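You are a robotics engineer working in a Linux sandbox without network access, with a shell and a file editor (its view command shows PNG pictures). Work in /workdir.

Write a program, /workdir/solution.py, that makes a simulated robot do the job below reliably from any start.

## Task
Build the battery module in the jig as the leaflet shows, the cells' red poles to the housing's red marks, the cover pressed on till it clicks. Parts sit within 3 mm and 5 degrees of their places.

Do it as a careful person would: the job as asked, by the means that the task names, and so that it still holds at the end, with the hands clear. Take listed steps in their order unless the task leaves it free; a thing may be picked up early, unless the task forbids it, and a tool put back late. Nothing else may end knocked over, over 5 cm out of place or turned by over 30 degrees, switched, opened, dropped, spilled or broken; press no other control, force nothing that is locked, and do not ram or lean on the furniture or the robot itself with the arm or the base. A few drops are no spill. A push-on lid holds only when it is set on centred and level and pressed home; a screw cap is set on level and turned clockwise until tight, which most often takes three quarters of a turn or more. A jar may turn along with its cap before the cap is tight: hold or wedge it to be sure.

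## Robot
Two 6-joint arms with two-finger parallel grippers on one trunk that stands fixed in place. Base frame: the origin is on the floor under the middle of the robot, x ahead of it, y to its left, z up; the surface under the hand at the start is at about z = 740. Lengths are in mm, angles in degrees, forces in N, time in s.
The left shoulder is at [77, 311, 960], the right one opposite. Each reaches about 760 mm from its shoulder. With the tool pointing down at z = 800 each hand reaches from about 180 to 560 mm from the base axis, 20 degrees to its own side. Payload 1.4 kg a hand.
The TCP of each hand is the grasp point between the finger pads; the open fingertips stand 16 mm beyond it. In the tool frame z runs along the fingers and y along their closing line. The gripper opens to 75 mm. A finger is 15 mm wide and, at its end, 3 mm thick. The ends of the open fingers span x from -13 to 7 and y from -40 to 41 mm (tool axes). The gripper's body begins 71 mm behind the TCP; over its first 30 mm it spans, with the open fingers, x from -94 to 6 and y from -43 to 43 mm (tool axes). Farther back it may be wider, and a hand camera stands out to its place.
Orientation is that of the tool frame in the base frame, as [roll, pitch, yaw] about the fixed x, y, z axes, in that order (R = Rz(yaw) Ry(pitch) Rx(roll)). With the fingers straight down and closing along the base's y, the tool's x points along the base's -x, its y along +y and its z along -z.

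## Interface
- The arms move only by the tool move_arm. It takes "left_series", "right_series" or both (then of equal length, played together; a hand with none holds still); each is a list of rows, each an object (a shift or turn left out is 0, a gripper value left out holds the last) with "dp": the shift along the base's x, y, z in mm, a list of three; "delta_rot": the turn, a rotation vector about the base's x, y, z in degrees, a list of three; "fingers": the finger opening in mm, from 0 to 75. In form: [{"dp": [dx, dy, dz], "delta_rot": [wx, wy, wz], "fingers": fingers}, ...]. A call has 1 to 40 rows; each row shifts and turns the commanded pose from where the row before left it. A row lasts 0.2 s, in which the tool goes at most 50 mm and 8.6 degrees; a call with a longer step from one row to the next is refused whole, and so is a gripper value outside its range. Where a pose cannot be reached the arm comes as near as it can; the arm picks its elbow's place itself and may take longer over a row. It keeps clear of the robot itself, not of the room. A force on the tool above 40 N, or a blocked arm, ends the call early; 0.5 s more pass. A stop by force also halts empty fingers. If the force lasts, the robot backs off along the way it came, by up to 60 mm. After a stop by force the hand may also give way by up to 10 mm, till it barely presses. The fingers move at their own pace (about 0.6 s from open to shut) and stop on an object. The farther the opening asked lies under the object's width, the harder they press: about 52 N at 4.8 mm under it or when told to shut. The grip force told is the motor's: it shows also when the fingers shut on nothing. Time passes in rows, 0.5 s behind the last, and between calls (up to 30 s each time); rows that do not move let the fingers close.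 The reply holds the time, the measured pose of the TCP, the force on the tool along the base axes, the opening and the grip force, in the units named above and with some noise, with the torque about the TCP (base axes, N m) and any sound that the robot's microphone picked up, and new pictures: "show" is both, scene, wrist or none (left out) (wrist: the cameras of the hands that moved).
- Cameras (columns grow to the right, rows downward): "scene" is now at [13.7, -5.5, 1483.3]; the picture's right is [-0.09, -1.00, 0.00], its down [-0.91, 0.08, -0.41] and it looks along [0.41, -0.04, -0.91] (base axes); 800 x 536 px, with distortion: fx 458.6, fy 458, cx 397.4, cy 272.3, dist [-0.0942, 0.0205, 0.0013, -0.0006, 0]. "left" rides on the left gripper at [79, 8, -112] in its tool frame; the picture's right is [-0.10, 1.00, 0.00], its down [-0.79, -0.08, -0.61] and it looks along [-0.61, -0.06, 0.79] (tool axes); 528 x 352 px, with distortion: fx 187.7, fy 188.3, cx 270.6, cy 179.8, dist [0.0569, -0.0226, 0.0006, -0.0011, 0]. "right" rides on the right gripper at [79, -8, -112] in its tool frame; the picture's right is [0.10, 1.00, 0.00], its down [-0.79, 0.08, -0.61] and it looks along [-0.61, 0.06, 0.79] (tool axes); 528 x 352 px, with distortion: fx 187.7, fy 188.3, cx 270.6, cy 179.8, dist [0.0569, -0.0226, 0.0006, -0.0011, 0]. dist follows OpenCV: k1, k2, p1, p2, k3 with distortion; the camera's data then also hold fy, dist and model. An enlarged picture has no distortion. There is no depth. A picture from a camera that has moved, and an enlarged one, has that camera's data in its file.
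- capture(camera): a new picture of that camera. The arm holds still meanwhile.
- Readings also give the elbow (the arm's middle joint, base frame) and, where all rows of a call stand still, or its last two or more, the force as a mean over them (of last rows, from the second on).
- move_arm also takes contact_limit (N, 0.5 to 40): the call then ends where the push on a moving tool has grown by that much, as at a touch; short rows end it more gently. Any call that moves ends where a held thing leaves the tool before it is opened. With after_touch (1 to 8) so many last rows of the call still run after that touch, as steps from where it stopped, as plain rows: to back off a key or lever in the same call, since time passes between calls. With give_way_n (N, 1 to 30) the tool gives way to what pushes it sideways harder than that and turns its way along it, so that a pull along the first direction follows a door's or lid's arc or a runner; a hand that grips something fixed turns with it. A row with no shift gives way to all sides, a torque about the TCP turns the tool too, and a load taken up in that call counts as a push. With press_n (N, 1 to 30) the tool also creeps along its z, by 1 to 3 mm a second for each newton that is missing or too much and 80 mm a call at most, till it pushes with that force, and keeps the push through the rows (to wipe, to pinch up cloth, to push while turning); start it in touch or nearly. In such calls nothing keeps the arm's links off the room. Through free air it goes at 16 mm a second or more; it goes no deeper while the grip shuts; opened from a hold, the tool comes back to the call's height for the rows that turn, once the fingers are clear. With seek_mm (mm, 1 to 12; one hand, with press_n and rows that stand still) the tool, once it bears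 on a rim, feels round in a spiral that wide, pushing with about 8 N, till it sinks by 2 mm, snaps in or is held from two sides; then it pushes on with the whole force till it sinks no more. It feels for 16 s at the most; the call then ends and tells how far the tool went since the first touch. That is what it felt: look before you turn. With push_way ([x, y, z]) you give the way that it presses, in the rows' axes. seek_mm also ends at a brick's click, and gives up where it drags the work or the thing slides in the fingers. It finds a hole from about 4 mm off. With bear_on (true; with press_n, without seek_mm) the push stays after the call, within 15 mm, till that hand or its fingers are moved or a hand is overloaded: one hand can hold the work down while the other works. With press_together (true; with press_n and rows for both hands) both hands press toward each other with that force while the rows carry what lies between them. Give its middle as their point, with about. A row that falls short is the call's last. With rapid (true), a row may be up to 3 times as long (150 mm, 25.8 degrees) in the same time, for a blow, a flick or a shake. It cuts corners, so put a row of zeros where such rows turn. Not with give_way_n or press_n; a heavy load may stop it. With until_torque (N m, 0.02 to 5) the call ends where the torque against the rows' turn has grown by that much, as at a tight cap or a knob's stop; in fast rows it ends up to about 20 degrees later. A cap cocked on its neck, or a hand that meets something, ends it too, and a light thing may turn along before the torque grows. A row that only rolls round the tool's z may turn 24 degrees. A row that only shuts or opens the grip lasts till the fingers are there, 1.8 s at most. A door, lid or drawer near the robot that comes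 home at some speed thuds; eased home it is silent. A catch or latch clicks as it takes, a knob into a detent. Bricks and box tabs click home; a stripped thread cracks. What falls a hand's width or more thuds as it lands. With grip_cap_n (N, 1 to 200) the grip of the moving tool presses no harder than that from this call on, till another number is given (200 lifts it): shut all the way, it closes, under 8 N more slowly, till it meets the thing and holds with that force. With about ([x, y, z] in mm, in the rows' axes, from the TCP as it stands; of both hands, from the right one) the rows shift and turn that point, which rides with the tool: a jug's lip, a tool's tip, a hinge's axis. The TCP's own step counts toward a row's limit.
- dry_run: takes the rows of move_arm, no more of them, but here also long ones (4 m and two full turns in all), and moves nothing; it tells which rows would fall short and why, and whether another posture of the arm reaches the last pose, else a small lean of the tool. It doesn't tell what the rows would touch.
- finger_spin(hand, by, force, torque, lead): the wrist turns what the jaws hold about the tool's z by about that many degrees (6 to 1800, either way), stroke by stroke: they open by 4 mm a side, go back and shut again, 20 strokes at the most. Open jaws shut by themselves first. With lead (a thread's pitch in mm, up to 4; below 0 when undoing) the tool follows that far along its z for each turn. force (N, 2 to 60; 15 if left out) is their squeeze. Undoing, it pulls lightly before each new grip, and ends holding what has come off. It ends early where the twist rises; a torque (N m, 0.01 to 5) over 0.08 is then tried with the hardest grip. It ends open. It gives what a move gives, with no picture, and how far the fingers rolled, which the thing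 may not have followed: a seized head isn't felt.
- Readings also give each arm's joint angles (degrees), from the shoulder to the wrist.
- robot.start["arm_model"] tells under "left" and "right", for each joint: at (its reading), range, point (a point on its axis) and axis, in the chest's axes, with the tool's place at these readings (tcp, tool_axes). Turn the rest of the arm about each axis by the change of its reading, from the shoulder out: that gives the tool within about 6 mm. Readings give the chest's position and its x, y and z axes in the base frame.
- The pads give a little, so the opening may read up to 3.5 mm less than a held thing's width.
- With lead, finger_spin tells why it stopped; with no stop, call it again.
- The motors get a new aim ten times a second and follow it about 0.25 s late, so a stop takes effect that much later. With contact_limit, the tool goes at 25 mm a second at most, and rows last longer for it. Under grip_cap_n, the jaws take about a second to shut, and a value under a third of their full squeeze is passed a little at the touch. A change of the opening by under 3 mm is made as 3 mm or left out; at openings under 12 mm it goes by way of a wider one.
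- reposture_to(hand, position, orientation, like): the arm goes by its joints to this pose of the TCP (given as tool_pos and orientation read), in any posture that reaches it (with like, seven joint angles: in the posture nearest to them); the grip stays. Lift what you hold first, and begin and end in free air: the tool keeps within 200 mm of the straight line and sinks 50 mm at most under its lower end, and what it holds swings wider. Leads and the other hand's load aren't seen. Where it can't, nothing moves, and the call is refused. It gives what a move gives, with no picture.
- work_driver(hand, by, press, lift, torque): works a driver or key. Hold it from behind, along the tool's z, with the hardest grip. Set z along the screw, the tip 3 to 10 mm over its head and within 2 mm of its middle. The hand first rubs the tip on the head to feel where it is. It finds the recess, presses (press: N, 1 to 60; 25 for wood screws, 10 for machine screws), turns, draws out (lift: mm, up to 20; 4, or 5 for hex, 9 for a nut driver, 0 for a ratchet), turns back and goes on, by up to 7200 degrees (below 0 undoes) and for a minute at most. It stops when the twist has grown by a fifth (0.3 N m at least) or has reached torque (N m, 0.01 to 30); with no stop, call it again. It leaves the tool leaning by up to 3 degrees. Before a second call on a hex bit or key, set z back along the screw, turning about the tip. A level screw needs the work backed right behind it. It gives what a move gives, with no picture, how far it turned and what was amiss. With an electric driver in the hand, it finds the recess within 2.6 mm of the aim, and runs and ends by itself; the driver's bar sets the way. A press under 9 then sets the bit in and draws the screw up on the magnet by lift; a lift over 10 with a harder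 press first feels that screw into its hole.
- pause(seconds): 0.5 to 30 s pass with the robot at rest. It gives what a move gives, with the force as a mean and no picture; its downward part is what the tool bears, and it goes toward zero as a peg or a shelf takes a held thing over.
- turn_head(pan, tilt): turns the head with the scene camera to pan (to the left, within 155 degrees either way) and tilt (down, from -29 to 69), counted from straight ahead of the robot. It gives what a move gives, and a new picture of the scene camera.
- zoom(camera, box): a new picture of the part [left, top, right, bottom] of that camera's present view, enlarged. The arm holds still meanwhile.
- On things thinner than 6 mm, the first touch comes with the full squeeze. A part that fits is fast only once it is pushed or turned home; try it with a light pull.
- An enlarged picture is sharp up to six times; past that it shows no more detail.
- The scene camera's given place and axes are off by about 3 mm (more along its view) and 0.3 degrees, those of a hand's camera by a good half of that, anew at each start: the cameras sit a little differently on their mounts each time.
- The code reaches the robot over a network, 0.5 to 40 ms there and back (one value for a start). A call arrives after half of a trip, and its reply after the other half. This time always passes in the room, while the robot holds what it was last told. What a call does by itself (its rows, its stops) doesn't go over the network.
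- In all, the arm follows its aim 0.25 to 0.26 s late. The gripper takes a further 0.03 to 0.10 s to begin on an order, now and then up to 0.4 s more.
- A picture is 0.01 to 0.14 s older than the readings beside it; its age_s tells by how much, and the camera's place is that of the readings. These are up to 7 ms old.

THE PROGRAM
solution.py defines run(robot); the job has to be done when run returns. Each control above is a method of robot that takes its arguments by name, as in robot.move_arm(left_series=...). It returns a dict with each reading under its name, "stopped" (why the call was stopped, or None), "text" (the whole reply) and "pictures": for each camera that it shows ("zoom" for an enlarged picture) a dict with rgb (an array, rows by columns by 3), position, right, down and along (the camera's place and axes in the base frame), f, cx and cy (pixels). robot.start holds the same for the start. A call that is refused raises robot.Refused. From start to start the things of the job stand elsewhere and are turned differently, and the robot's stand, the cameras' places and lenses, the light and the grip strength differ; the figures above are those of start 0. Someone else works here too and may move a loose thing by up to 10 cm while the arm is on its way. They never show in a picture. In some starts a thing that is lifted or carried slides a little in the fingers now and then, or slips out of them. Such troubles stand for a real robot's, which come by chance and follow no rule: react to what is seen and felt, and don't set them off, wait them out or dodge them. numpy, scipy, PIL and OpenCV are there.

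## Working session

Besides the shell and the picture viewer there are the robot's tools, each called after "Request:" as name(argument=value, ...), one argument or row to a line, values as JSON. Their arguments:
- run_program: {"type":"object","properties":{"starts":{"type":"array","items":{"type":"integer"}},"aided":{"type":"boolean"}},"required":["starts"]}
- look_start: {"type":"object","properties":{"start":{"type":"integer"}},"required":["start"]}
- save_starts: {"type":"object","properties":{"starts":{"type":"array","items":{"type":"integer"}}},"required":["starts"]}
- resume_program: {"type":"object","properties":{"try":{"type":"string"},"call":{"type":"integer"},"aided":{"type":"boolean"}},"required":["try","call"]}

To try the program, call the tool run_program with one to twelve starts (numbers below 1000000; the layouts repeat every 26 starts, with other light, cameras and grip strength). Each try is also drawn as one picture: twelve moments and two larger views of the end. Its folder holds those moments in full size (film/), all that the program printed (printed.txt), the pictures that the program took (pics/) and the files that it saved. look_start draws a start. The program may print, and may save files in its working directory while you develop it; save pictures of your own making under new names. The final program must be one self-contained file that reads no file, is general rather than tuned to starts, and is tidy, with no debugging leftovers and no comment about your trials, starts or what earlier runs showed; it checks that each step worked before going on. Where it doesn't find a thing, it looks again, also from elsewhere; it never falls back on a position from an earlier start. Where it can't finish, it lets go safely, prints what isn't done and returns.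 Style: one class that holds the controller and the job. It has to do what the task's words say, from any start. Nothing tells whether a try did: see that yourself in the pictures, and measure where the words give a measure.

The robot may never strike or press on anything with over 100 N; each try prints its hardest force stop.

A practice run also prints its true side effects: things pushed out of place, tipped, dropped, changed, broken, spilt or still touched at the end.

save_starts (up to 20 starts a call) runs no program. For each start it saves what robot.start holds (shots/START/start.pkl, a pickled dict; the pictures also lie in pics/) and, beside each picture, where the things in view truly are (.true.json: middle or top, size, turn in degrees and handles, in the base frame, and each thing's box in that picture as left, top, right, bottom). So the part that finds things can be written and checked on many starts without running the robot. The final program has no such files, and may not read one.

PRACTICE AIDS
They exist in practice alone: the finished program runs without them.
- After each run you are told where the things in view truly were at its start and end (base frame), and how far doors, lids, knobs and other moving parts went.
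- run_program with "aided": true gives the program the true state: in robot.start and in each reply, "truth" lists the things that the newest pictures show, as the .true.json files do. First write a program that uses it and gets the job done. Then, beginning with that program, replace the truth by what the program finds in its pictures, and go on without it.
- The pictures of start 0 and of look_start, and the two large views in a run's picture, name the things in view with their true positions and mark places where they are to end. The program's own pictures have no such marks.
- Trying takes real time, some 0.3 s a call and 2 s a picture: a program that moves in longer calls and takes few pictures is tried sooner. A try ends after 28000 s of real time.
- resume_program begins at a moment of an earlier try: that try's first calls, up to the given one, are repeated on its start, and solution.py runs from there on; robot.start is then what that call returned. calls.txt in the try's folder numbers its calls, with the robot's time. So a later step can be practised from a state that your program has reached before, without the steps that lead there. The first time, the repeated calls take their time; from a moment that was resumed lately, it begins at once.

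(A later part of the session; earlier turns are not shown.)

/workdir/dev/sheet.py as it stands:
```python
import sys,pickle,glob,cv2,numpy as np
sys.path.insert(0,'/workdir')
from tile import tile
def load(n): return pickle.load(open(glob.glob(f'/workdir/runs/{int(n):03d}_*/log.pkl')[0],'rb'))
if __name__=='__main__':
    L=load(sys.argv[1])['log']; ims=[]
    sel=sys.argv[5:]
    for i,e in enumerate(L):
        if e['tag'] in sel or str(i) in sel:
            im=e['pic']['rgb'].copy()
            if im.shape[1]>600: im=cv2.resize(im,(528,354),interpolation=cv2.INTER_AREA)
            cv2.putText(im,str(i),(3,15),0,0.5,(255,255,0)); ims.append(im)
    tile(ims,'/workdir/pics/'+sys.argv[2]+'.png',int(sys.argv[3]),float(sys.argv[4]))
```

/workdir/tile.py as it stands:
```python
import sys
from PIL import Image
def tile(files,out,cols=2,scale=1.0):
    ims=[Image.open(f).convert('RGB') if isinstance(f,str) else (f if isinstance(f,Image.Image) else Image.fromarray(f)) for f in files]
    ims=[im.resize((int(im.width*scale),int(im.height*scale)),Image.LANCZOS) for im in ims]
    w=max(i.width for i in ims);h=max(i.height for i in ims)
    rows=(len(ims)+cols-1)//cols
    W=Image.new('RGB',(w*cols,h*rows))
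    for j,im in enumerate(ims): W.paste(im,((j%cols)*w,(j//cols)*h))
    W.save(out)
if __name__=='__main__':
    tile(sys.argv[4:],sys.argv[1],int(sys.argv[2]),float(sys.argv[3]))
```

View /workdir/pics/a.png

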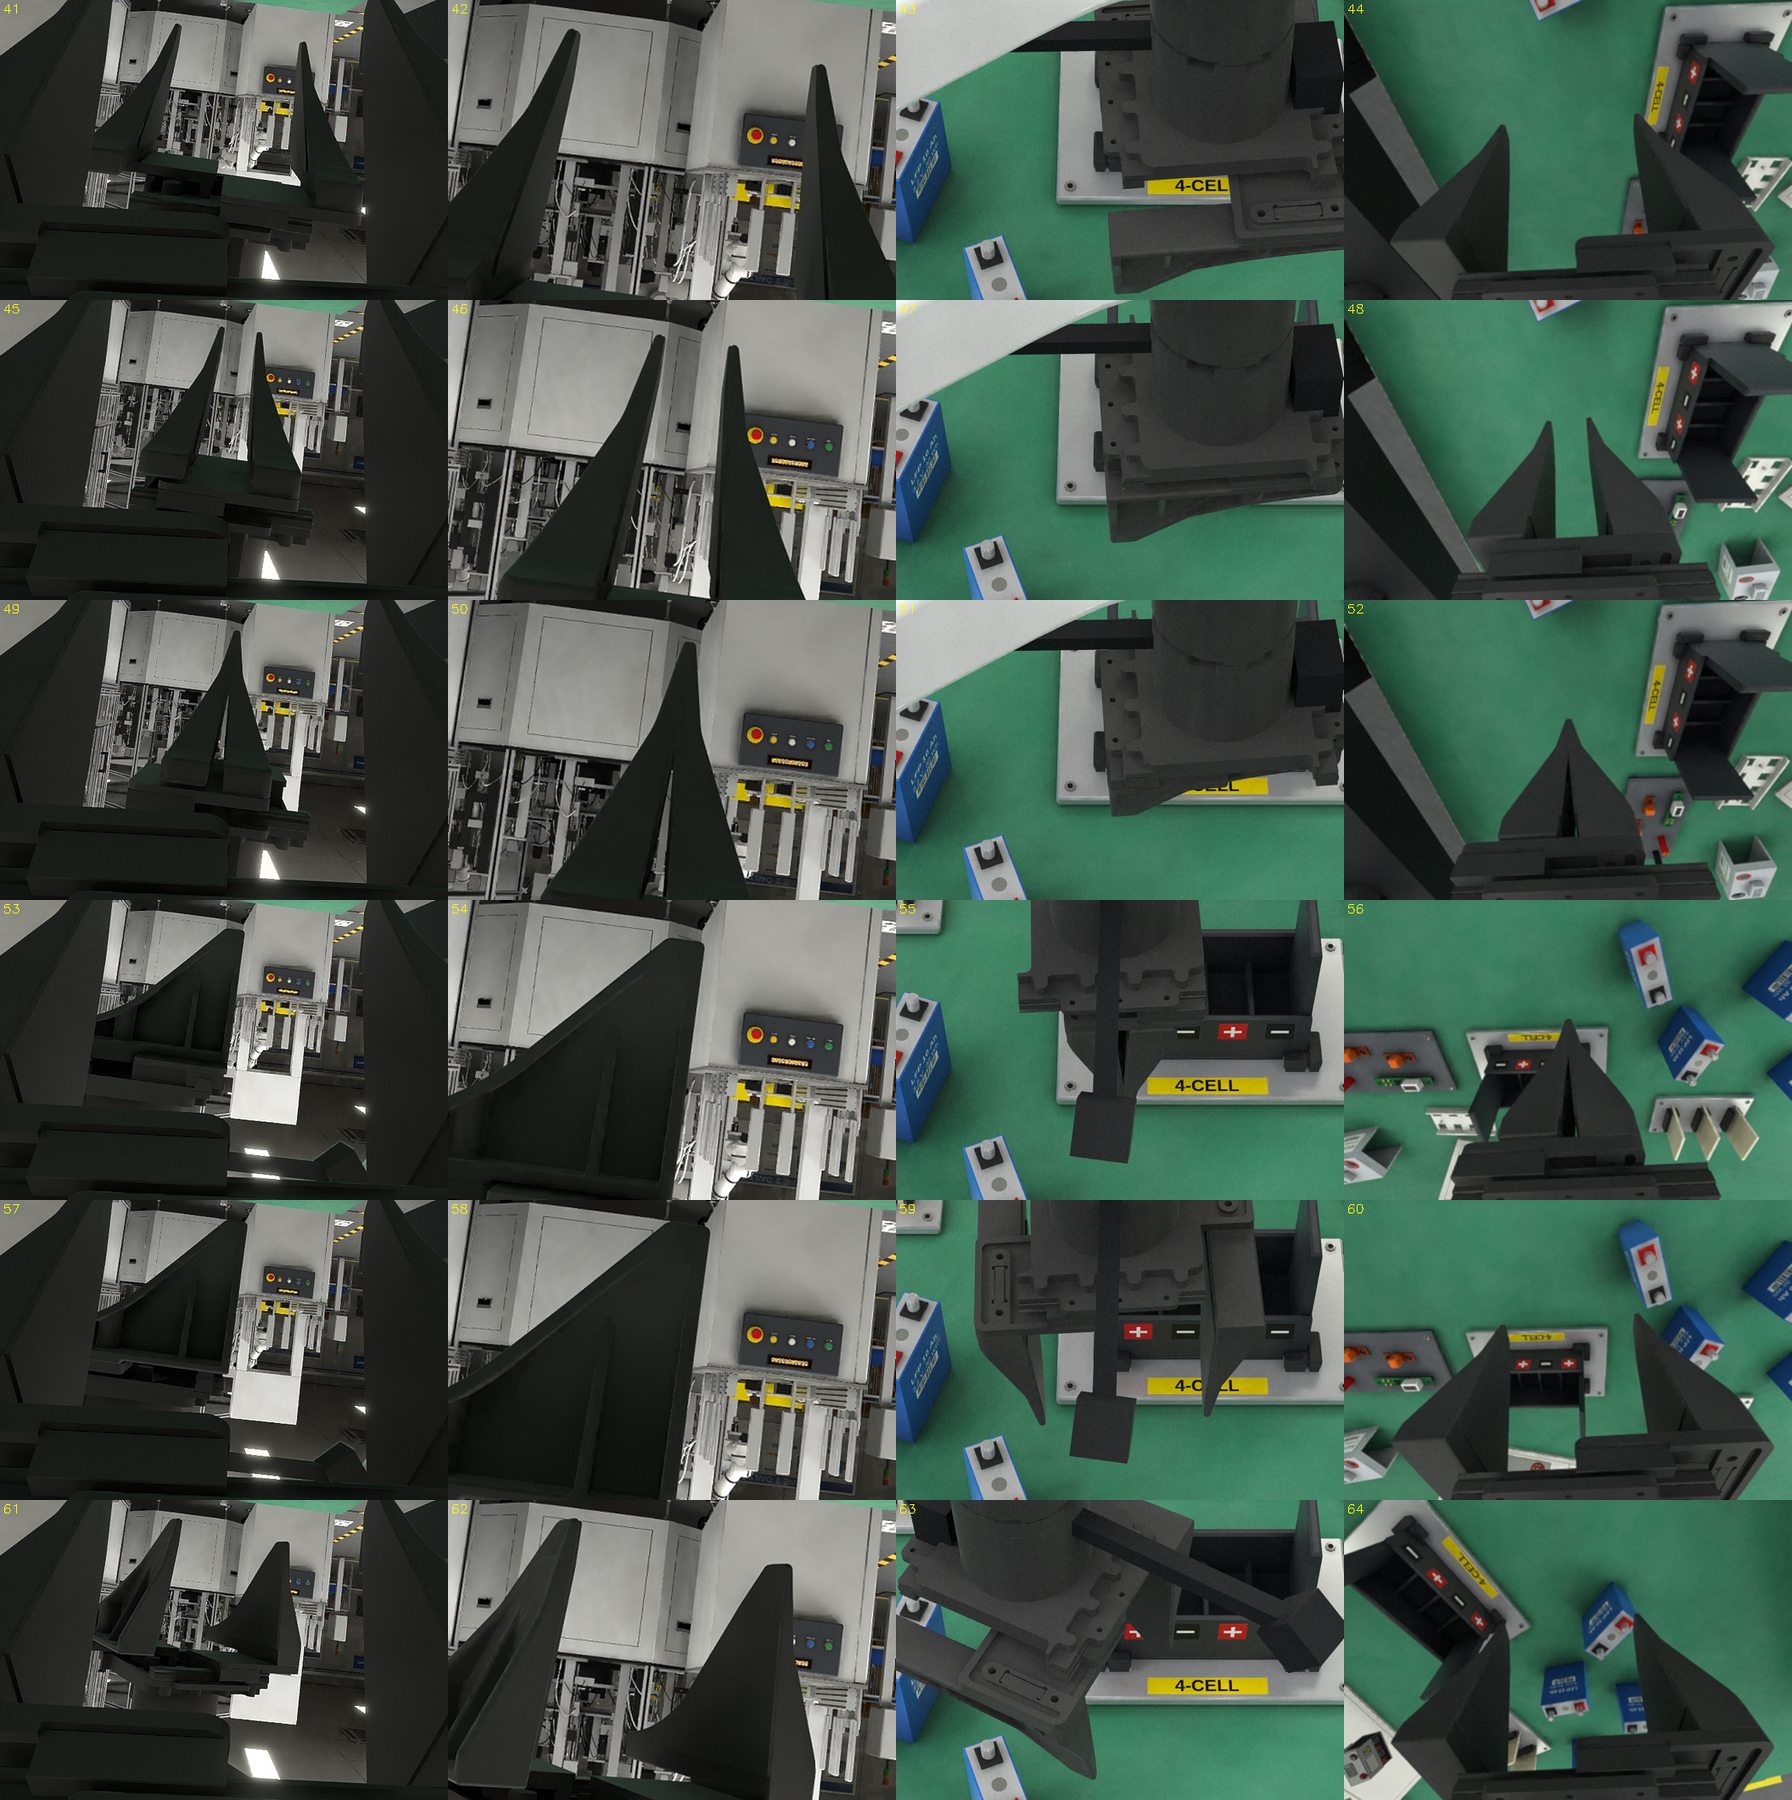

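View /workdir/pics/b.png

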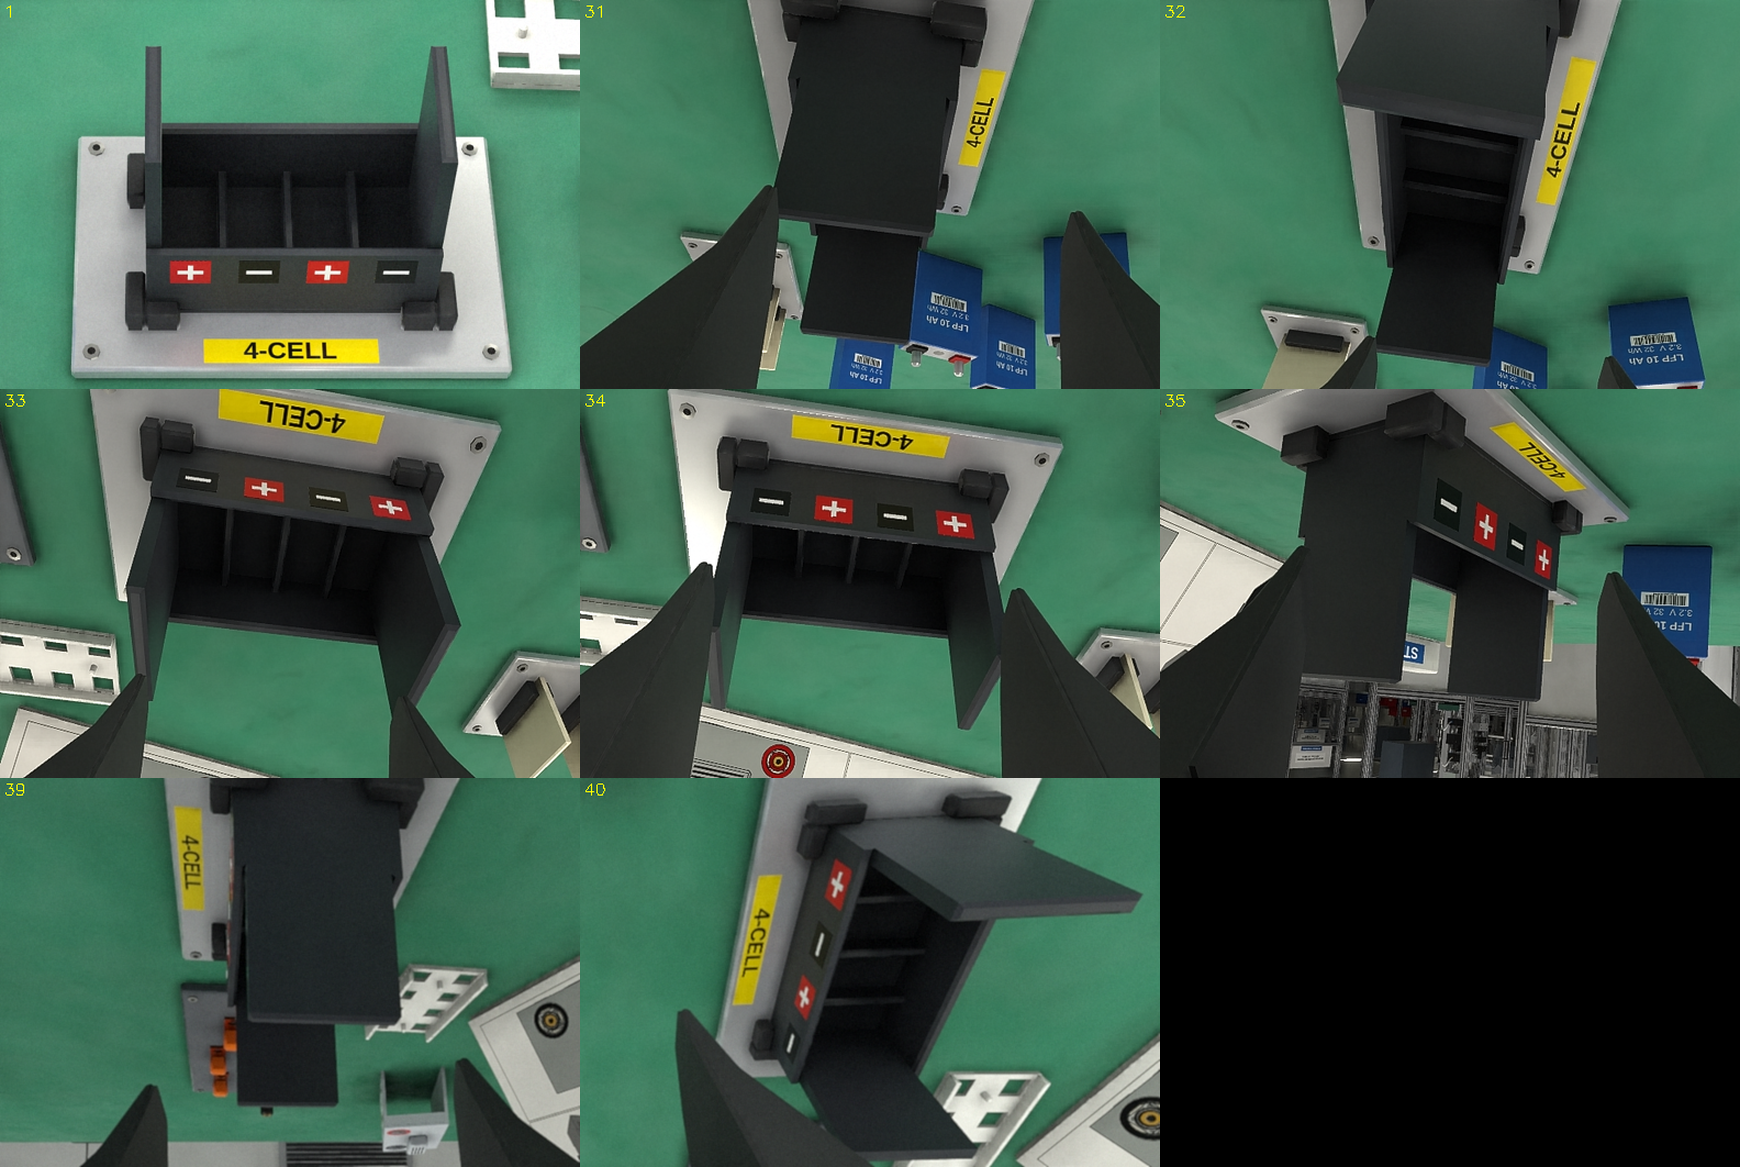

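```bash
cd /workdir; python3 dev/sheet.py 6 a 4 0.9 9 10 11 13 14 15 17 18 21 22 25 26 27 28 29 30 36 37 38 12
```

```text
(no output)
```

View /workdir/pics/a.png

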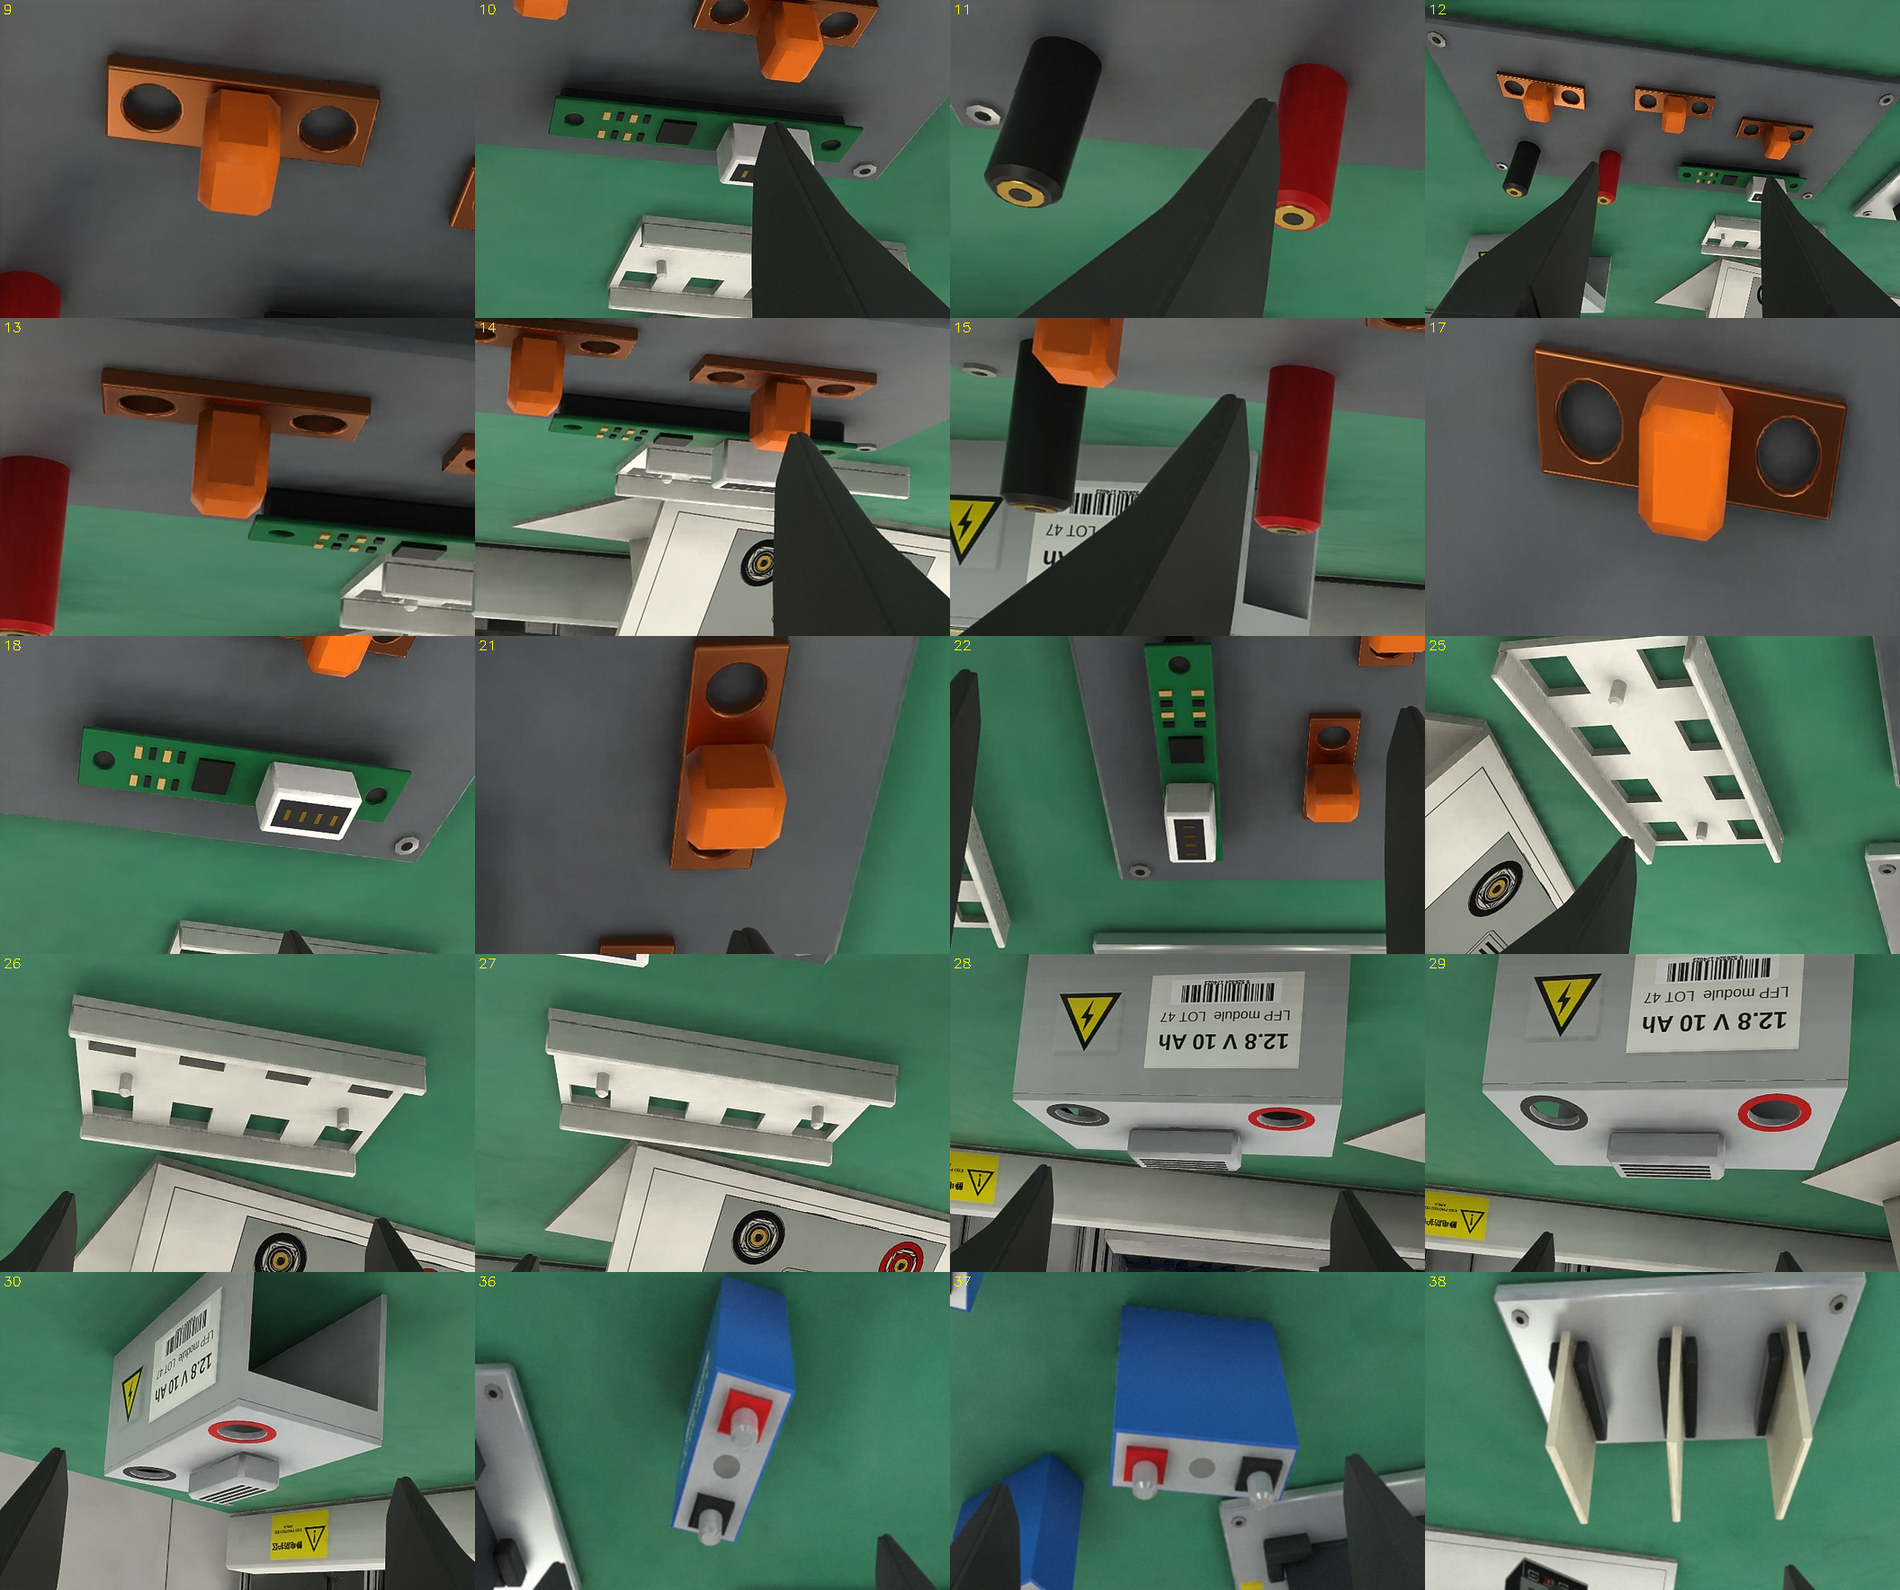

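```bash
cd /workdir; cat > dev/meas.py <<'EOF'
import json,numpy as np
np.set_printoptions(precision=1,suppress=True,linewidth=200)
def M(n,off=(0,0)):
    c=json.load(open(f'/workdir/runs/003_start0/pics/{n:03d}_zoom.json'))
    def f(u,v,val,ax=2):
        d=np.array(c['along'])+np.array(c['right'])*(u-off[0]-c['cx'])/c['f']+np.array(c['down'])*(v-off[1]-c['cy'])/c['f']
        p=np.array(c['position']); return p+d*(val-p[ax])/d[ax]
    return f
def show(f,o,name,pts,val,ax=2,yaw=0):
    a=np.radians(yaw);R=np.array([[np.cos(a),np.sin(a),0],[-np.sin(a),np.cos(a),0],[0,0,1]])
    print(name,*[R@(f(u,v,val+o[ax],ax)-o) for u,v in pts])
f=M(8); P=[(119,180),(648,180),(688,494),(108,494)]; o=np.mean([f(*p,748) for p in P],0); print(o)
show(f,o,'plate',P,0); show(f,o,'label',[(282,453),(511,453),(513,485),(282,485)],0); show(f,o,'screw',[(141,194),(628,194),(133,468),(661,468),(122,468),(128,468)],2)
show(f,o,'endwall',[(206,65),(225,65),(204,220),(225,220),(575,65),(595,65),(591,220),(611,220)],102)
show(f,o,'front',[(250,416),(207,337),(595,337),(237,349),(291,378),(418,349),(472,378),(327,349),(507,349),(247,361),(281,366),(261,354),(267,373)],-32,0)
show(f,o,'back',[(300,163)],32,0); show(f,o,'rib',[(305,225),(300,247),(388,225),(473,225)],28,0)
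show(f,o,'block',[(179,440),(203,440),(207,440),(250,440)],0);show(f,o,'blocktop',[(179,362),(204,362),(179,420),(206,403),(250,403),(250,420),(181,202),(181,258)],12)
f=M(9,(800,0)); P=[(960,190),(1474,190),(1452,428),(905,428)]; o=np.mean([f(*p,748) for p in P],0); print(o)
show(f,o,'rack',P,0); show(f,o,'screw',[(936,400),(1420,400),(1441,205)],2); show(f,o,'blk',[(979,369),(1020,369),(1040,369),(1151,369),(1194,369),(1213,369),(1324,369),(1366,369),(1386,369),(1007,384),(1181,384),(1355,384)],0); show(f,o,'blktop',[(1190,338),(1208,338),(1213,208),(1232,208)],15)
f=M(10,(0,538)); P=[(158,682),(631,696),(667,902),(173,887)]; o=np.mean([f(*p,752) for p in P],0)-[0,0,12]; print(o)
show(f,o,'frame',P+[(173,880)],12,yaw=-2); show(f,o,'holes',[(172,721),(239,772),(296,725),(366,776),(421,729),(492,780),(545,733),(617,784),(182,846),(438,853)],3,yaw=-2); show(f,o,'pins',[(235,790),(576,801),(226,795),(245,795)],11,yaw=-2)
f=M(11,(800,538)); P=[(954,694),(1339,611),(1471,768),(1073,862)]; o=np.mean([f(*p,803) for p in P],0)-[0,0,63]; print(o)
show(f,o,'cover',P+[(1114,804),(1374,744),(1067,804),(1080,804)],63,yaw=16); show(f,o,'foot',[(903,838),(912,841),(1017,1001),(1400,912)],0,yaw=16); show(f,o,'knob',[(1133,680),(1273,650),(1303,690),(1165,722),(1147,685),(1263,660),(1287,688),(1169,715)],74,yaw=16);show(f,o,'knobfoot',[(1118,712),(1152,757),(1290,727)],63,yaw=16)
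f=M(12); g=M(13,(800,0)); o=np.mean([f(28,108,748),f(90,515,748),g(1368,104,748),g(1517,498,748)],0); print(o)
show(f,o,'tray',[(28,108),(90,515)],0);show(f,o,'screw',[(67,128),(128,476)],2);show(g,o,'tray',[(1368,104),(1517,498)],0);show(g,o,'screw',[(1476,463)],2)
P=[(147,156),(519,156),(533,214),(156,214)]; o2=np.mean([f(*p,757) for p in P],0)-[0,0,2]; print(o2,o2-o); o=o2
show(f,o,'board',P+[(178,185),(499,185),(166,185)],2); show(f,o,'conn',[(222,208),(325,208)],2); show(f,o,'conntop',[(222,132),(323,132),(331,178),(228,178),(233,139),(321,170)],14); show(f,o,'chip',[(352,165),(399,199)],3.5);show(f,o,'smd',[(411,167),(427,167),(443,167),(459,167),(419,198),(435,198),(451,198),(467,198),(423,162)],3)
P=[(508,369),(699,369),(711,424),(517,424)]; o=np.mean([f(*p,751) for p in P],0)-[0,0,3]; print(o)
show(f,o,'bar',P+[(546,397),(672,397),(525,397)],3); show(f,o,'knob',[(592,340),(645,340),(655,381),(600,381)],17)
f=M(15,(800,538)); P=[(1222,822),(1289,799),(1347,960),(1277,986)]; o=np.mean([f(*p,812) for p in P],0)-[0,0,72]; print(o)
show(f,o,'cell',P+[(1281,889),(1267,889)],72,yaw=21); show(f,o,'pad',[(1275,927),(1313,915),(1327,952),(1288,965),(1252,858),(1289,846)],74,yaw=21); show(f,o,'pole',[(1299,922),(1263,818),(1287,925)],85,yaw=21)
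EOF
python3 dev/meas.py
```

```text
[516.1 -51.2 748. ]
plate [57.2 87.3  0. ] [ 57.1 -87.6   0. ] [-57.2 -87.3   0. ] [-57.1  87.5   0. ]
label [-43.3  34.9   0. ] [-43.4 -35.    0. ] [-54.2 -34.8   0. ] [-54.1  35.    0. ]
screw [50.2 79.9  2. ] [ 50.1 -80.    2. ] [-49.5  80.1   2. ] [-49.6 -79.8   2. ] [-49.5  83.5   2. ] [-49.5  81.7   2. ]
endwall [ 26.3  57.8 102. ] [ 26.3  52.2 102. ] [-28.6  58.1 102. ] [-28.6  52.1 102. ] [ 26.2 -51.7 102. ] [ 26.2 -57.7 102. ] [-28.7 -51.4 102. ] [-28.7 -57.  102. ]
front [-32.   44.6   2.3] [-32.   57.5  46.8] [-32.  -57.3  46.7] [-32.   48.6  40.3] [-32.   32.3  24.1] [-32.   -5.2  40.2] [-32.  -22.3  24. ] [-32.   21.9  40.2] [-32.  -31.7  40.1] [-32.   45.6  33.6] [-32.   35.4  30.8] [-32.   41.5  37.5] [-32.   39.6  26.9]
back [32.  28.8 44.7]
rib [28.  26.8 16.7] [28.  28.1  4.4] [28.   0.3 16.7] [ 28.  -26.8  16.7]
block [-38.9  66.4   0. ] [-38.9  59.    0. ] [-38.9  57.8   0. ] [-38.9  44.6   0. ]
blocktop [-19.   66.4  12. ] [-19.   58.7  12. ] [-39.1  66.2  12. ] [-33.3  58.   12. ] [-33.3  44.6  12. ] [-39.1  44.7  12. ] [40.1 66.5 12. ] [18.8 66.3 12. ]
[621.2 182.7 748. ]
rack [39.2 69.9  0. ] [ 39.1 -69.4   0. ] [-39.3 -70.2   0. ] [-39.1  69.7   0. ]
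screw [-31.8  62.8   2. ] [-31.9 -61.5   2. ] [ 32.3 -61.3   2. ]
blk [-20.5  54.1   0. ] [-20.6  43.5   0. ] [-20.6  38.3   0. ] [-20.6   9.5   0. ] [-20.6  -1.7   0. ] [-20.6  -6.6   0. ] [-20.6 -35.4   0. ] [-20.6 -46.3   0. ] [-20.6 -51.5   0. ] [-25.3  46.    0. ] [-25.4   1.    0. ] [-25.4 -43.9   0. ]
blktop [-22.   -2.9  15. ] [-22.   -7.5  15. ] [20.7 -3.1 15. ] [20.7 -8.1 15. ]
[ 631.9 -197.1  740. ]
frame [27.8 50.6 12. ] [ 27.4 -51.3  12. ] [-27.8 -50.7  12. ] [-27.4  51.5  12. ] [-25.6  51.3  12. ]
holes [24.4 46.9  3. ] [10.8 33.5  3. ] [24.2 20.   3. ] [10.6  6.2  3. ] [24.  -7.1  3. ] [ 10.4 -20.7   3. ] [ 23.8 -33.9   3. ] [ 10.3 -47.5   3. ] [-9.7 47.3  3. ] [-9.7 -6.9  3. ]
pins [-0.5 36.2 11. ] [ -1.  -35.8  11. ] [-2.  38.3 11. ] [-1.8 34.2 11. ]
[ 692.9 -406.4  740. ]
cover [32.4 60.9 63. ] [ 31.2 -62.   63. ] [-31.8 -61.   63. ] [-31.8  62.1  63. ] [-16.4  40.3  63. ] [-16.7 -40.8  63. ] [-12.9  52.5  63. ] [-13.9  49.1  63. ]
foot [33.8 59.5  0. ] [32.  57.6  0. ] [-29.4  59.3   0. ] [-31.  -63.5   0. ]
knob [14.9 18.5 74. ] [ 14.3 -25.4  74. ] [ -1.5 -24.5  74. ] [-1.6 18.8 74. ] [12.1 15.9 74. ] [ 11.7 -20.5  74. ] [  0.4 -20.7  74. ] [ 0.4 16.3 74. ]
knobfoot [13.6 20.5 63. ] [-4.  20.8 63. ] [ -4.7 -22.2  63. ]
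[ 505.9 -295.5  748. ]
tray [ 51.3 114.    0. ] [-51.8 115.5   0. ]
screw [ 44.4 106.3   2. ] [-43.8 106.5   2. ]
tray [  51.4 -114.9    0. ] [ -50.9 -114.6    0. ]
screw [ -43.6 -107.5    2. ]
[ 530.4 -246.2  755. ] [24.5 49.3  7. ]
board [ 7.7 41.8  2. ] [  7.6 -42.3   2. ] [ -7.7 -41.9   2. ] [-7.6 42.3  2. ] [-0.  36.1  2. ] [ -0.1 -36.    2. ] [-0.  38.8  2. ]
conn [-6.1 27.3  2. ] [-6.1  4.3  2. ]
conntop [ 6.  27.3 14. ] [ 5.9  4.7 14. ] [-6.1  5.3 14. ] [-6.1 28.1 14. ] [ 4.1 25.1 14. ] [-4.   7.1 14. ]
chip [ 4.2 -3.5  3.5] [ -4.7 -12.2   3.5]
smd [  4.  -16.9   3. ] [  4.  -20.5   3. ] [  4.  -24.1   3. ] [  4.  -27.7   3. ] [ -4.1 -16.9   3. ] [ -4.1 -20.5   3. ] [ -4.1 -24.1   3. ] [ -4.1 -27.7   3. ] [  5.4 -19.9   3. ]
[ 480.6 -296.   748. ]
bar [ 6.7 20.3  3. ] [  6.7 -21.3   3. ] [ -6.7 -20.4   3. ] [-6.7 21.4  3. ] [-0.1 13.6  3. ] [ -0.2 -13.7   3. ] [-0.1 18.2  3. ]
knob [ 5.4  5.7 17. ] [ 5.4 -5.7 17. ] [-4.6 -5.3 17. ] [-4.5  6.4 17. ]
[372.1  60.8 740. ]
cell [26.5 10.5 72. ] [ 26.4 -10.2  72. ] [-26.4 -10.5  72. ] [-26.4  10.2  72. ] [ 0.5  0.5 72. ] [ 1.9  4.3 72. ]
pad [-10.7   5.7  74. ] [-11.3  -5.5  74. ] [-23.   -5.8  74. ] [-22.7   5.7  74. ] [11.5  5.7 74. ] [11.2 -5.5 74. ]
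pole [-16.9  -0.1  85. ] [16.6  0.  85. ] [-16.6   3.3  85. ]
```

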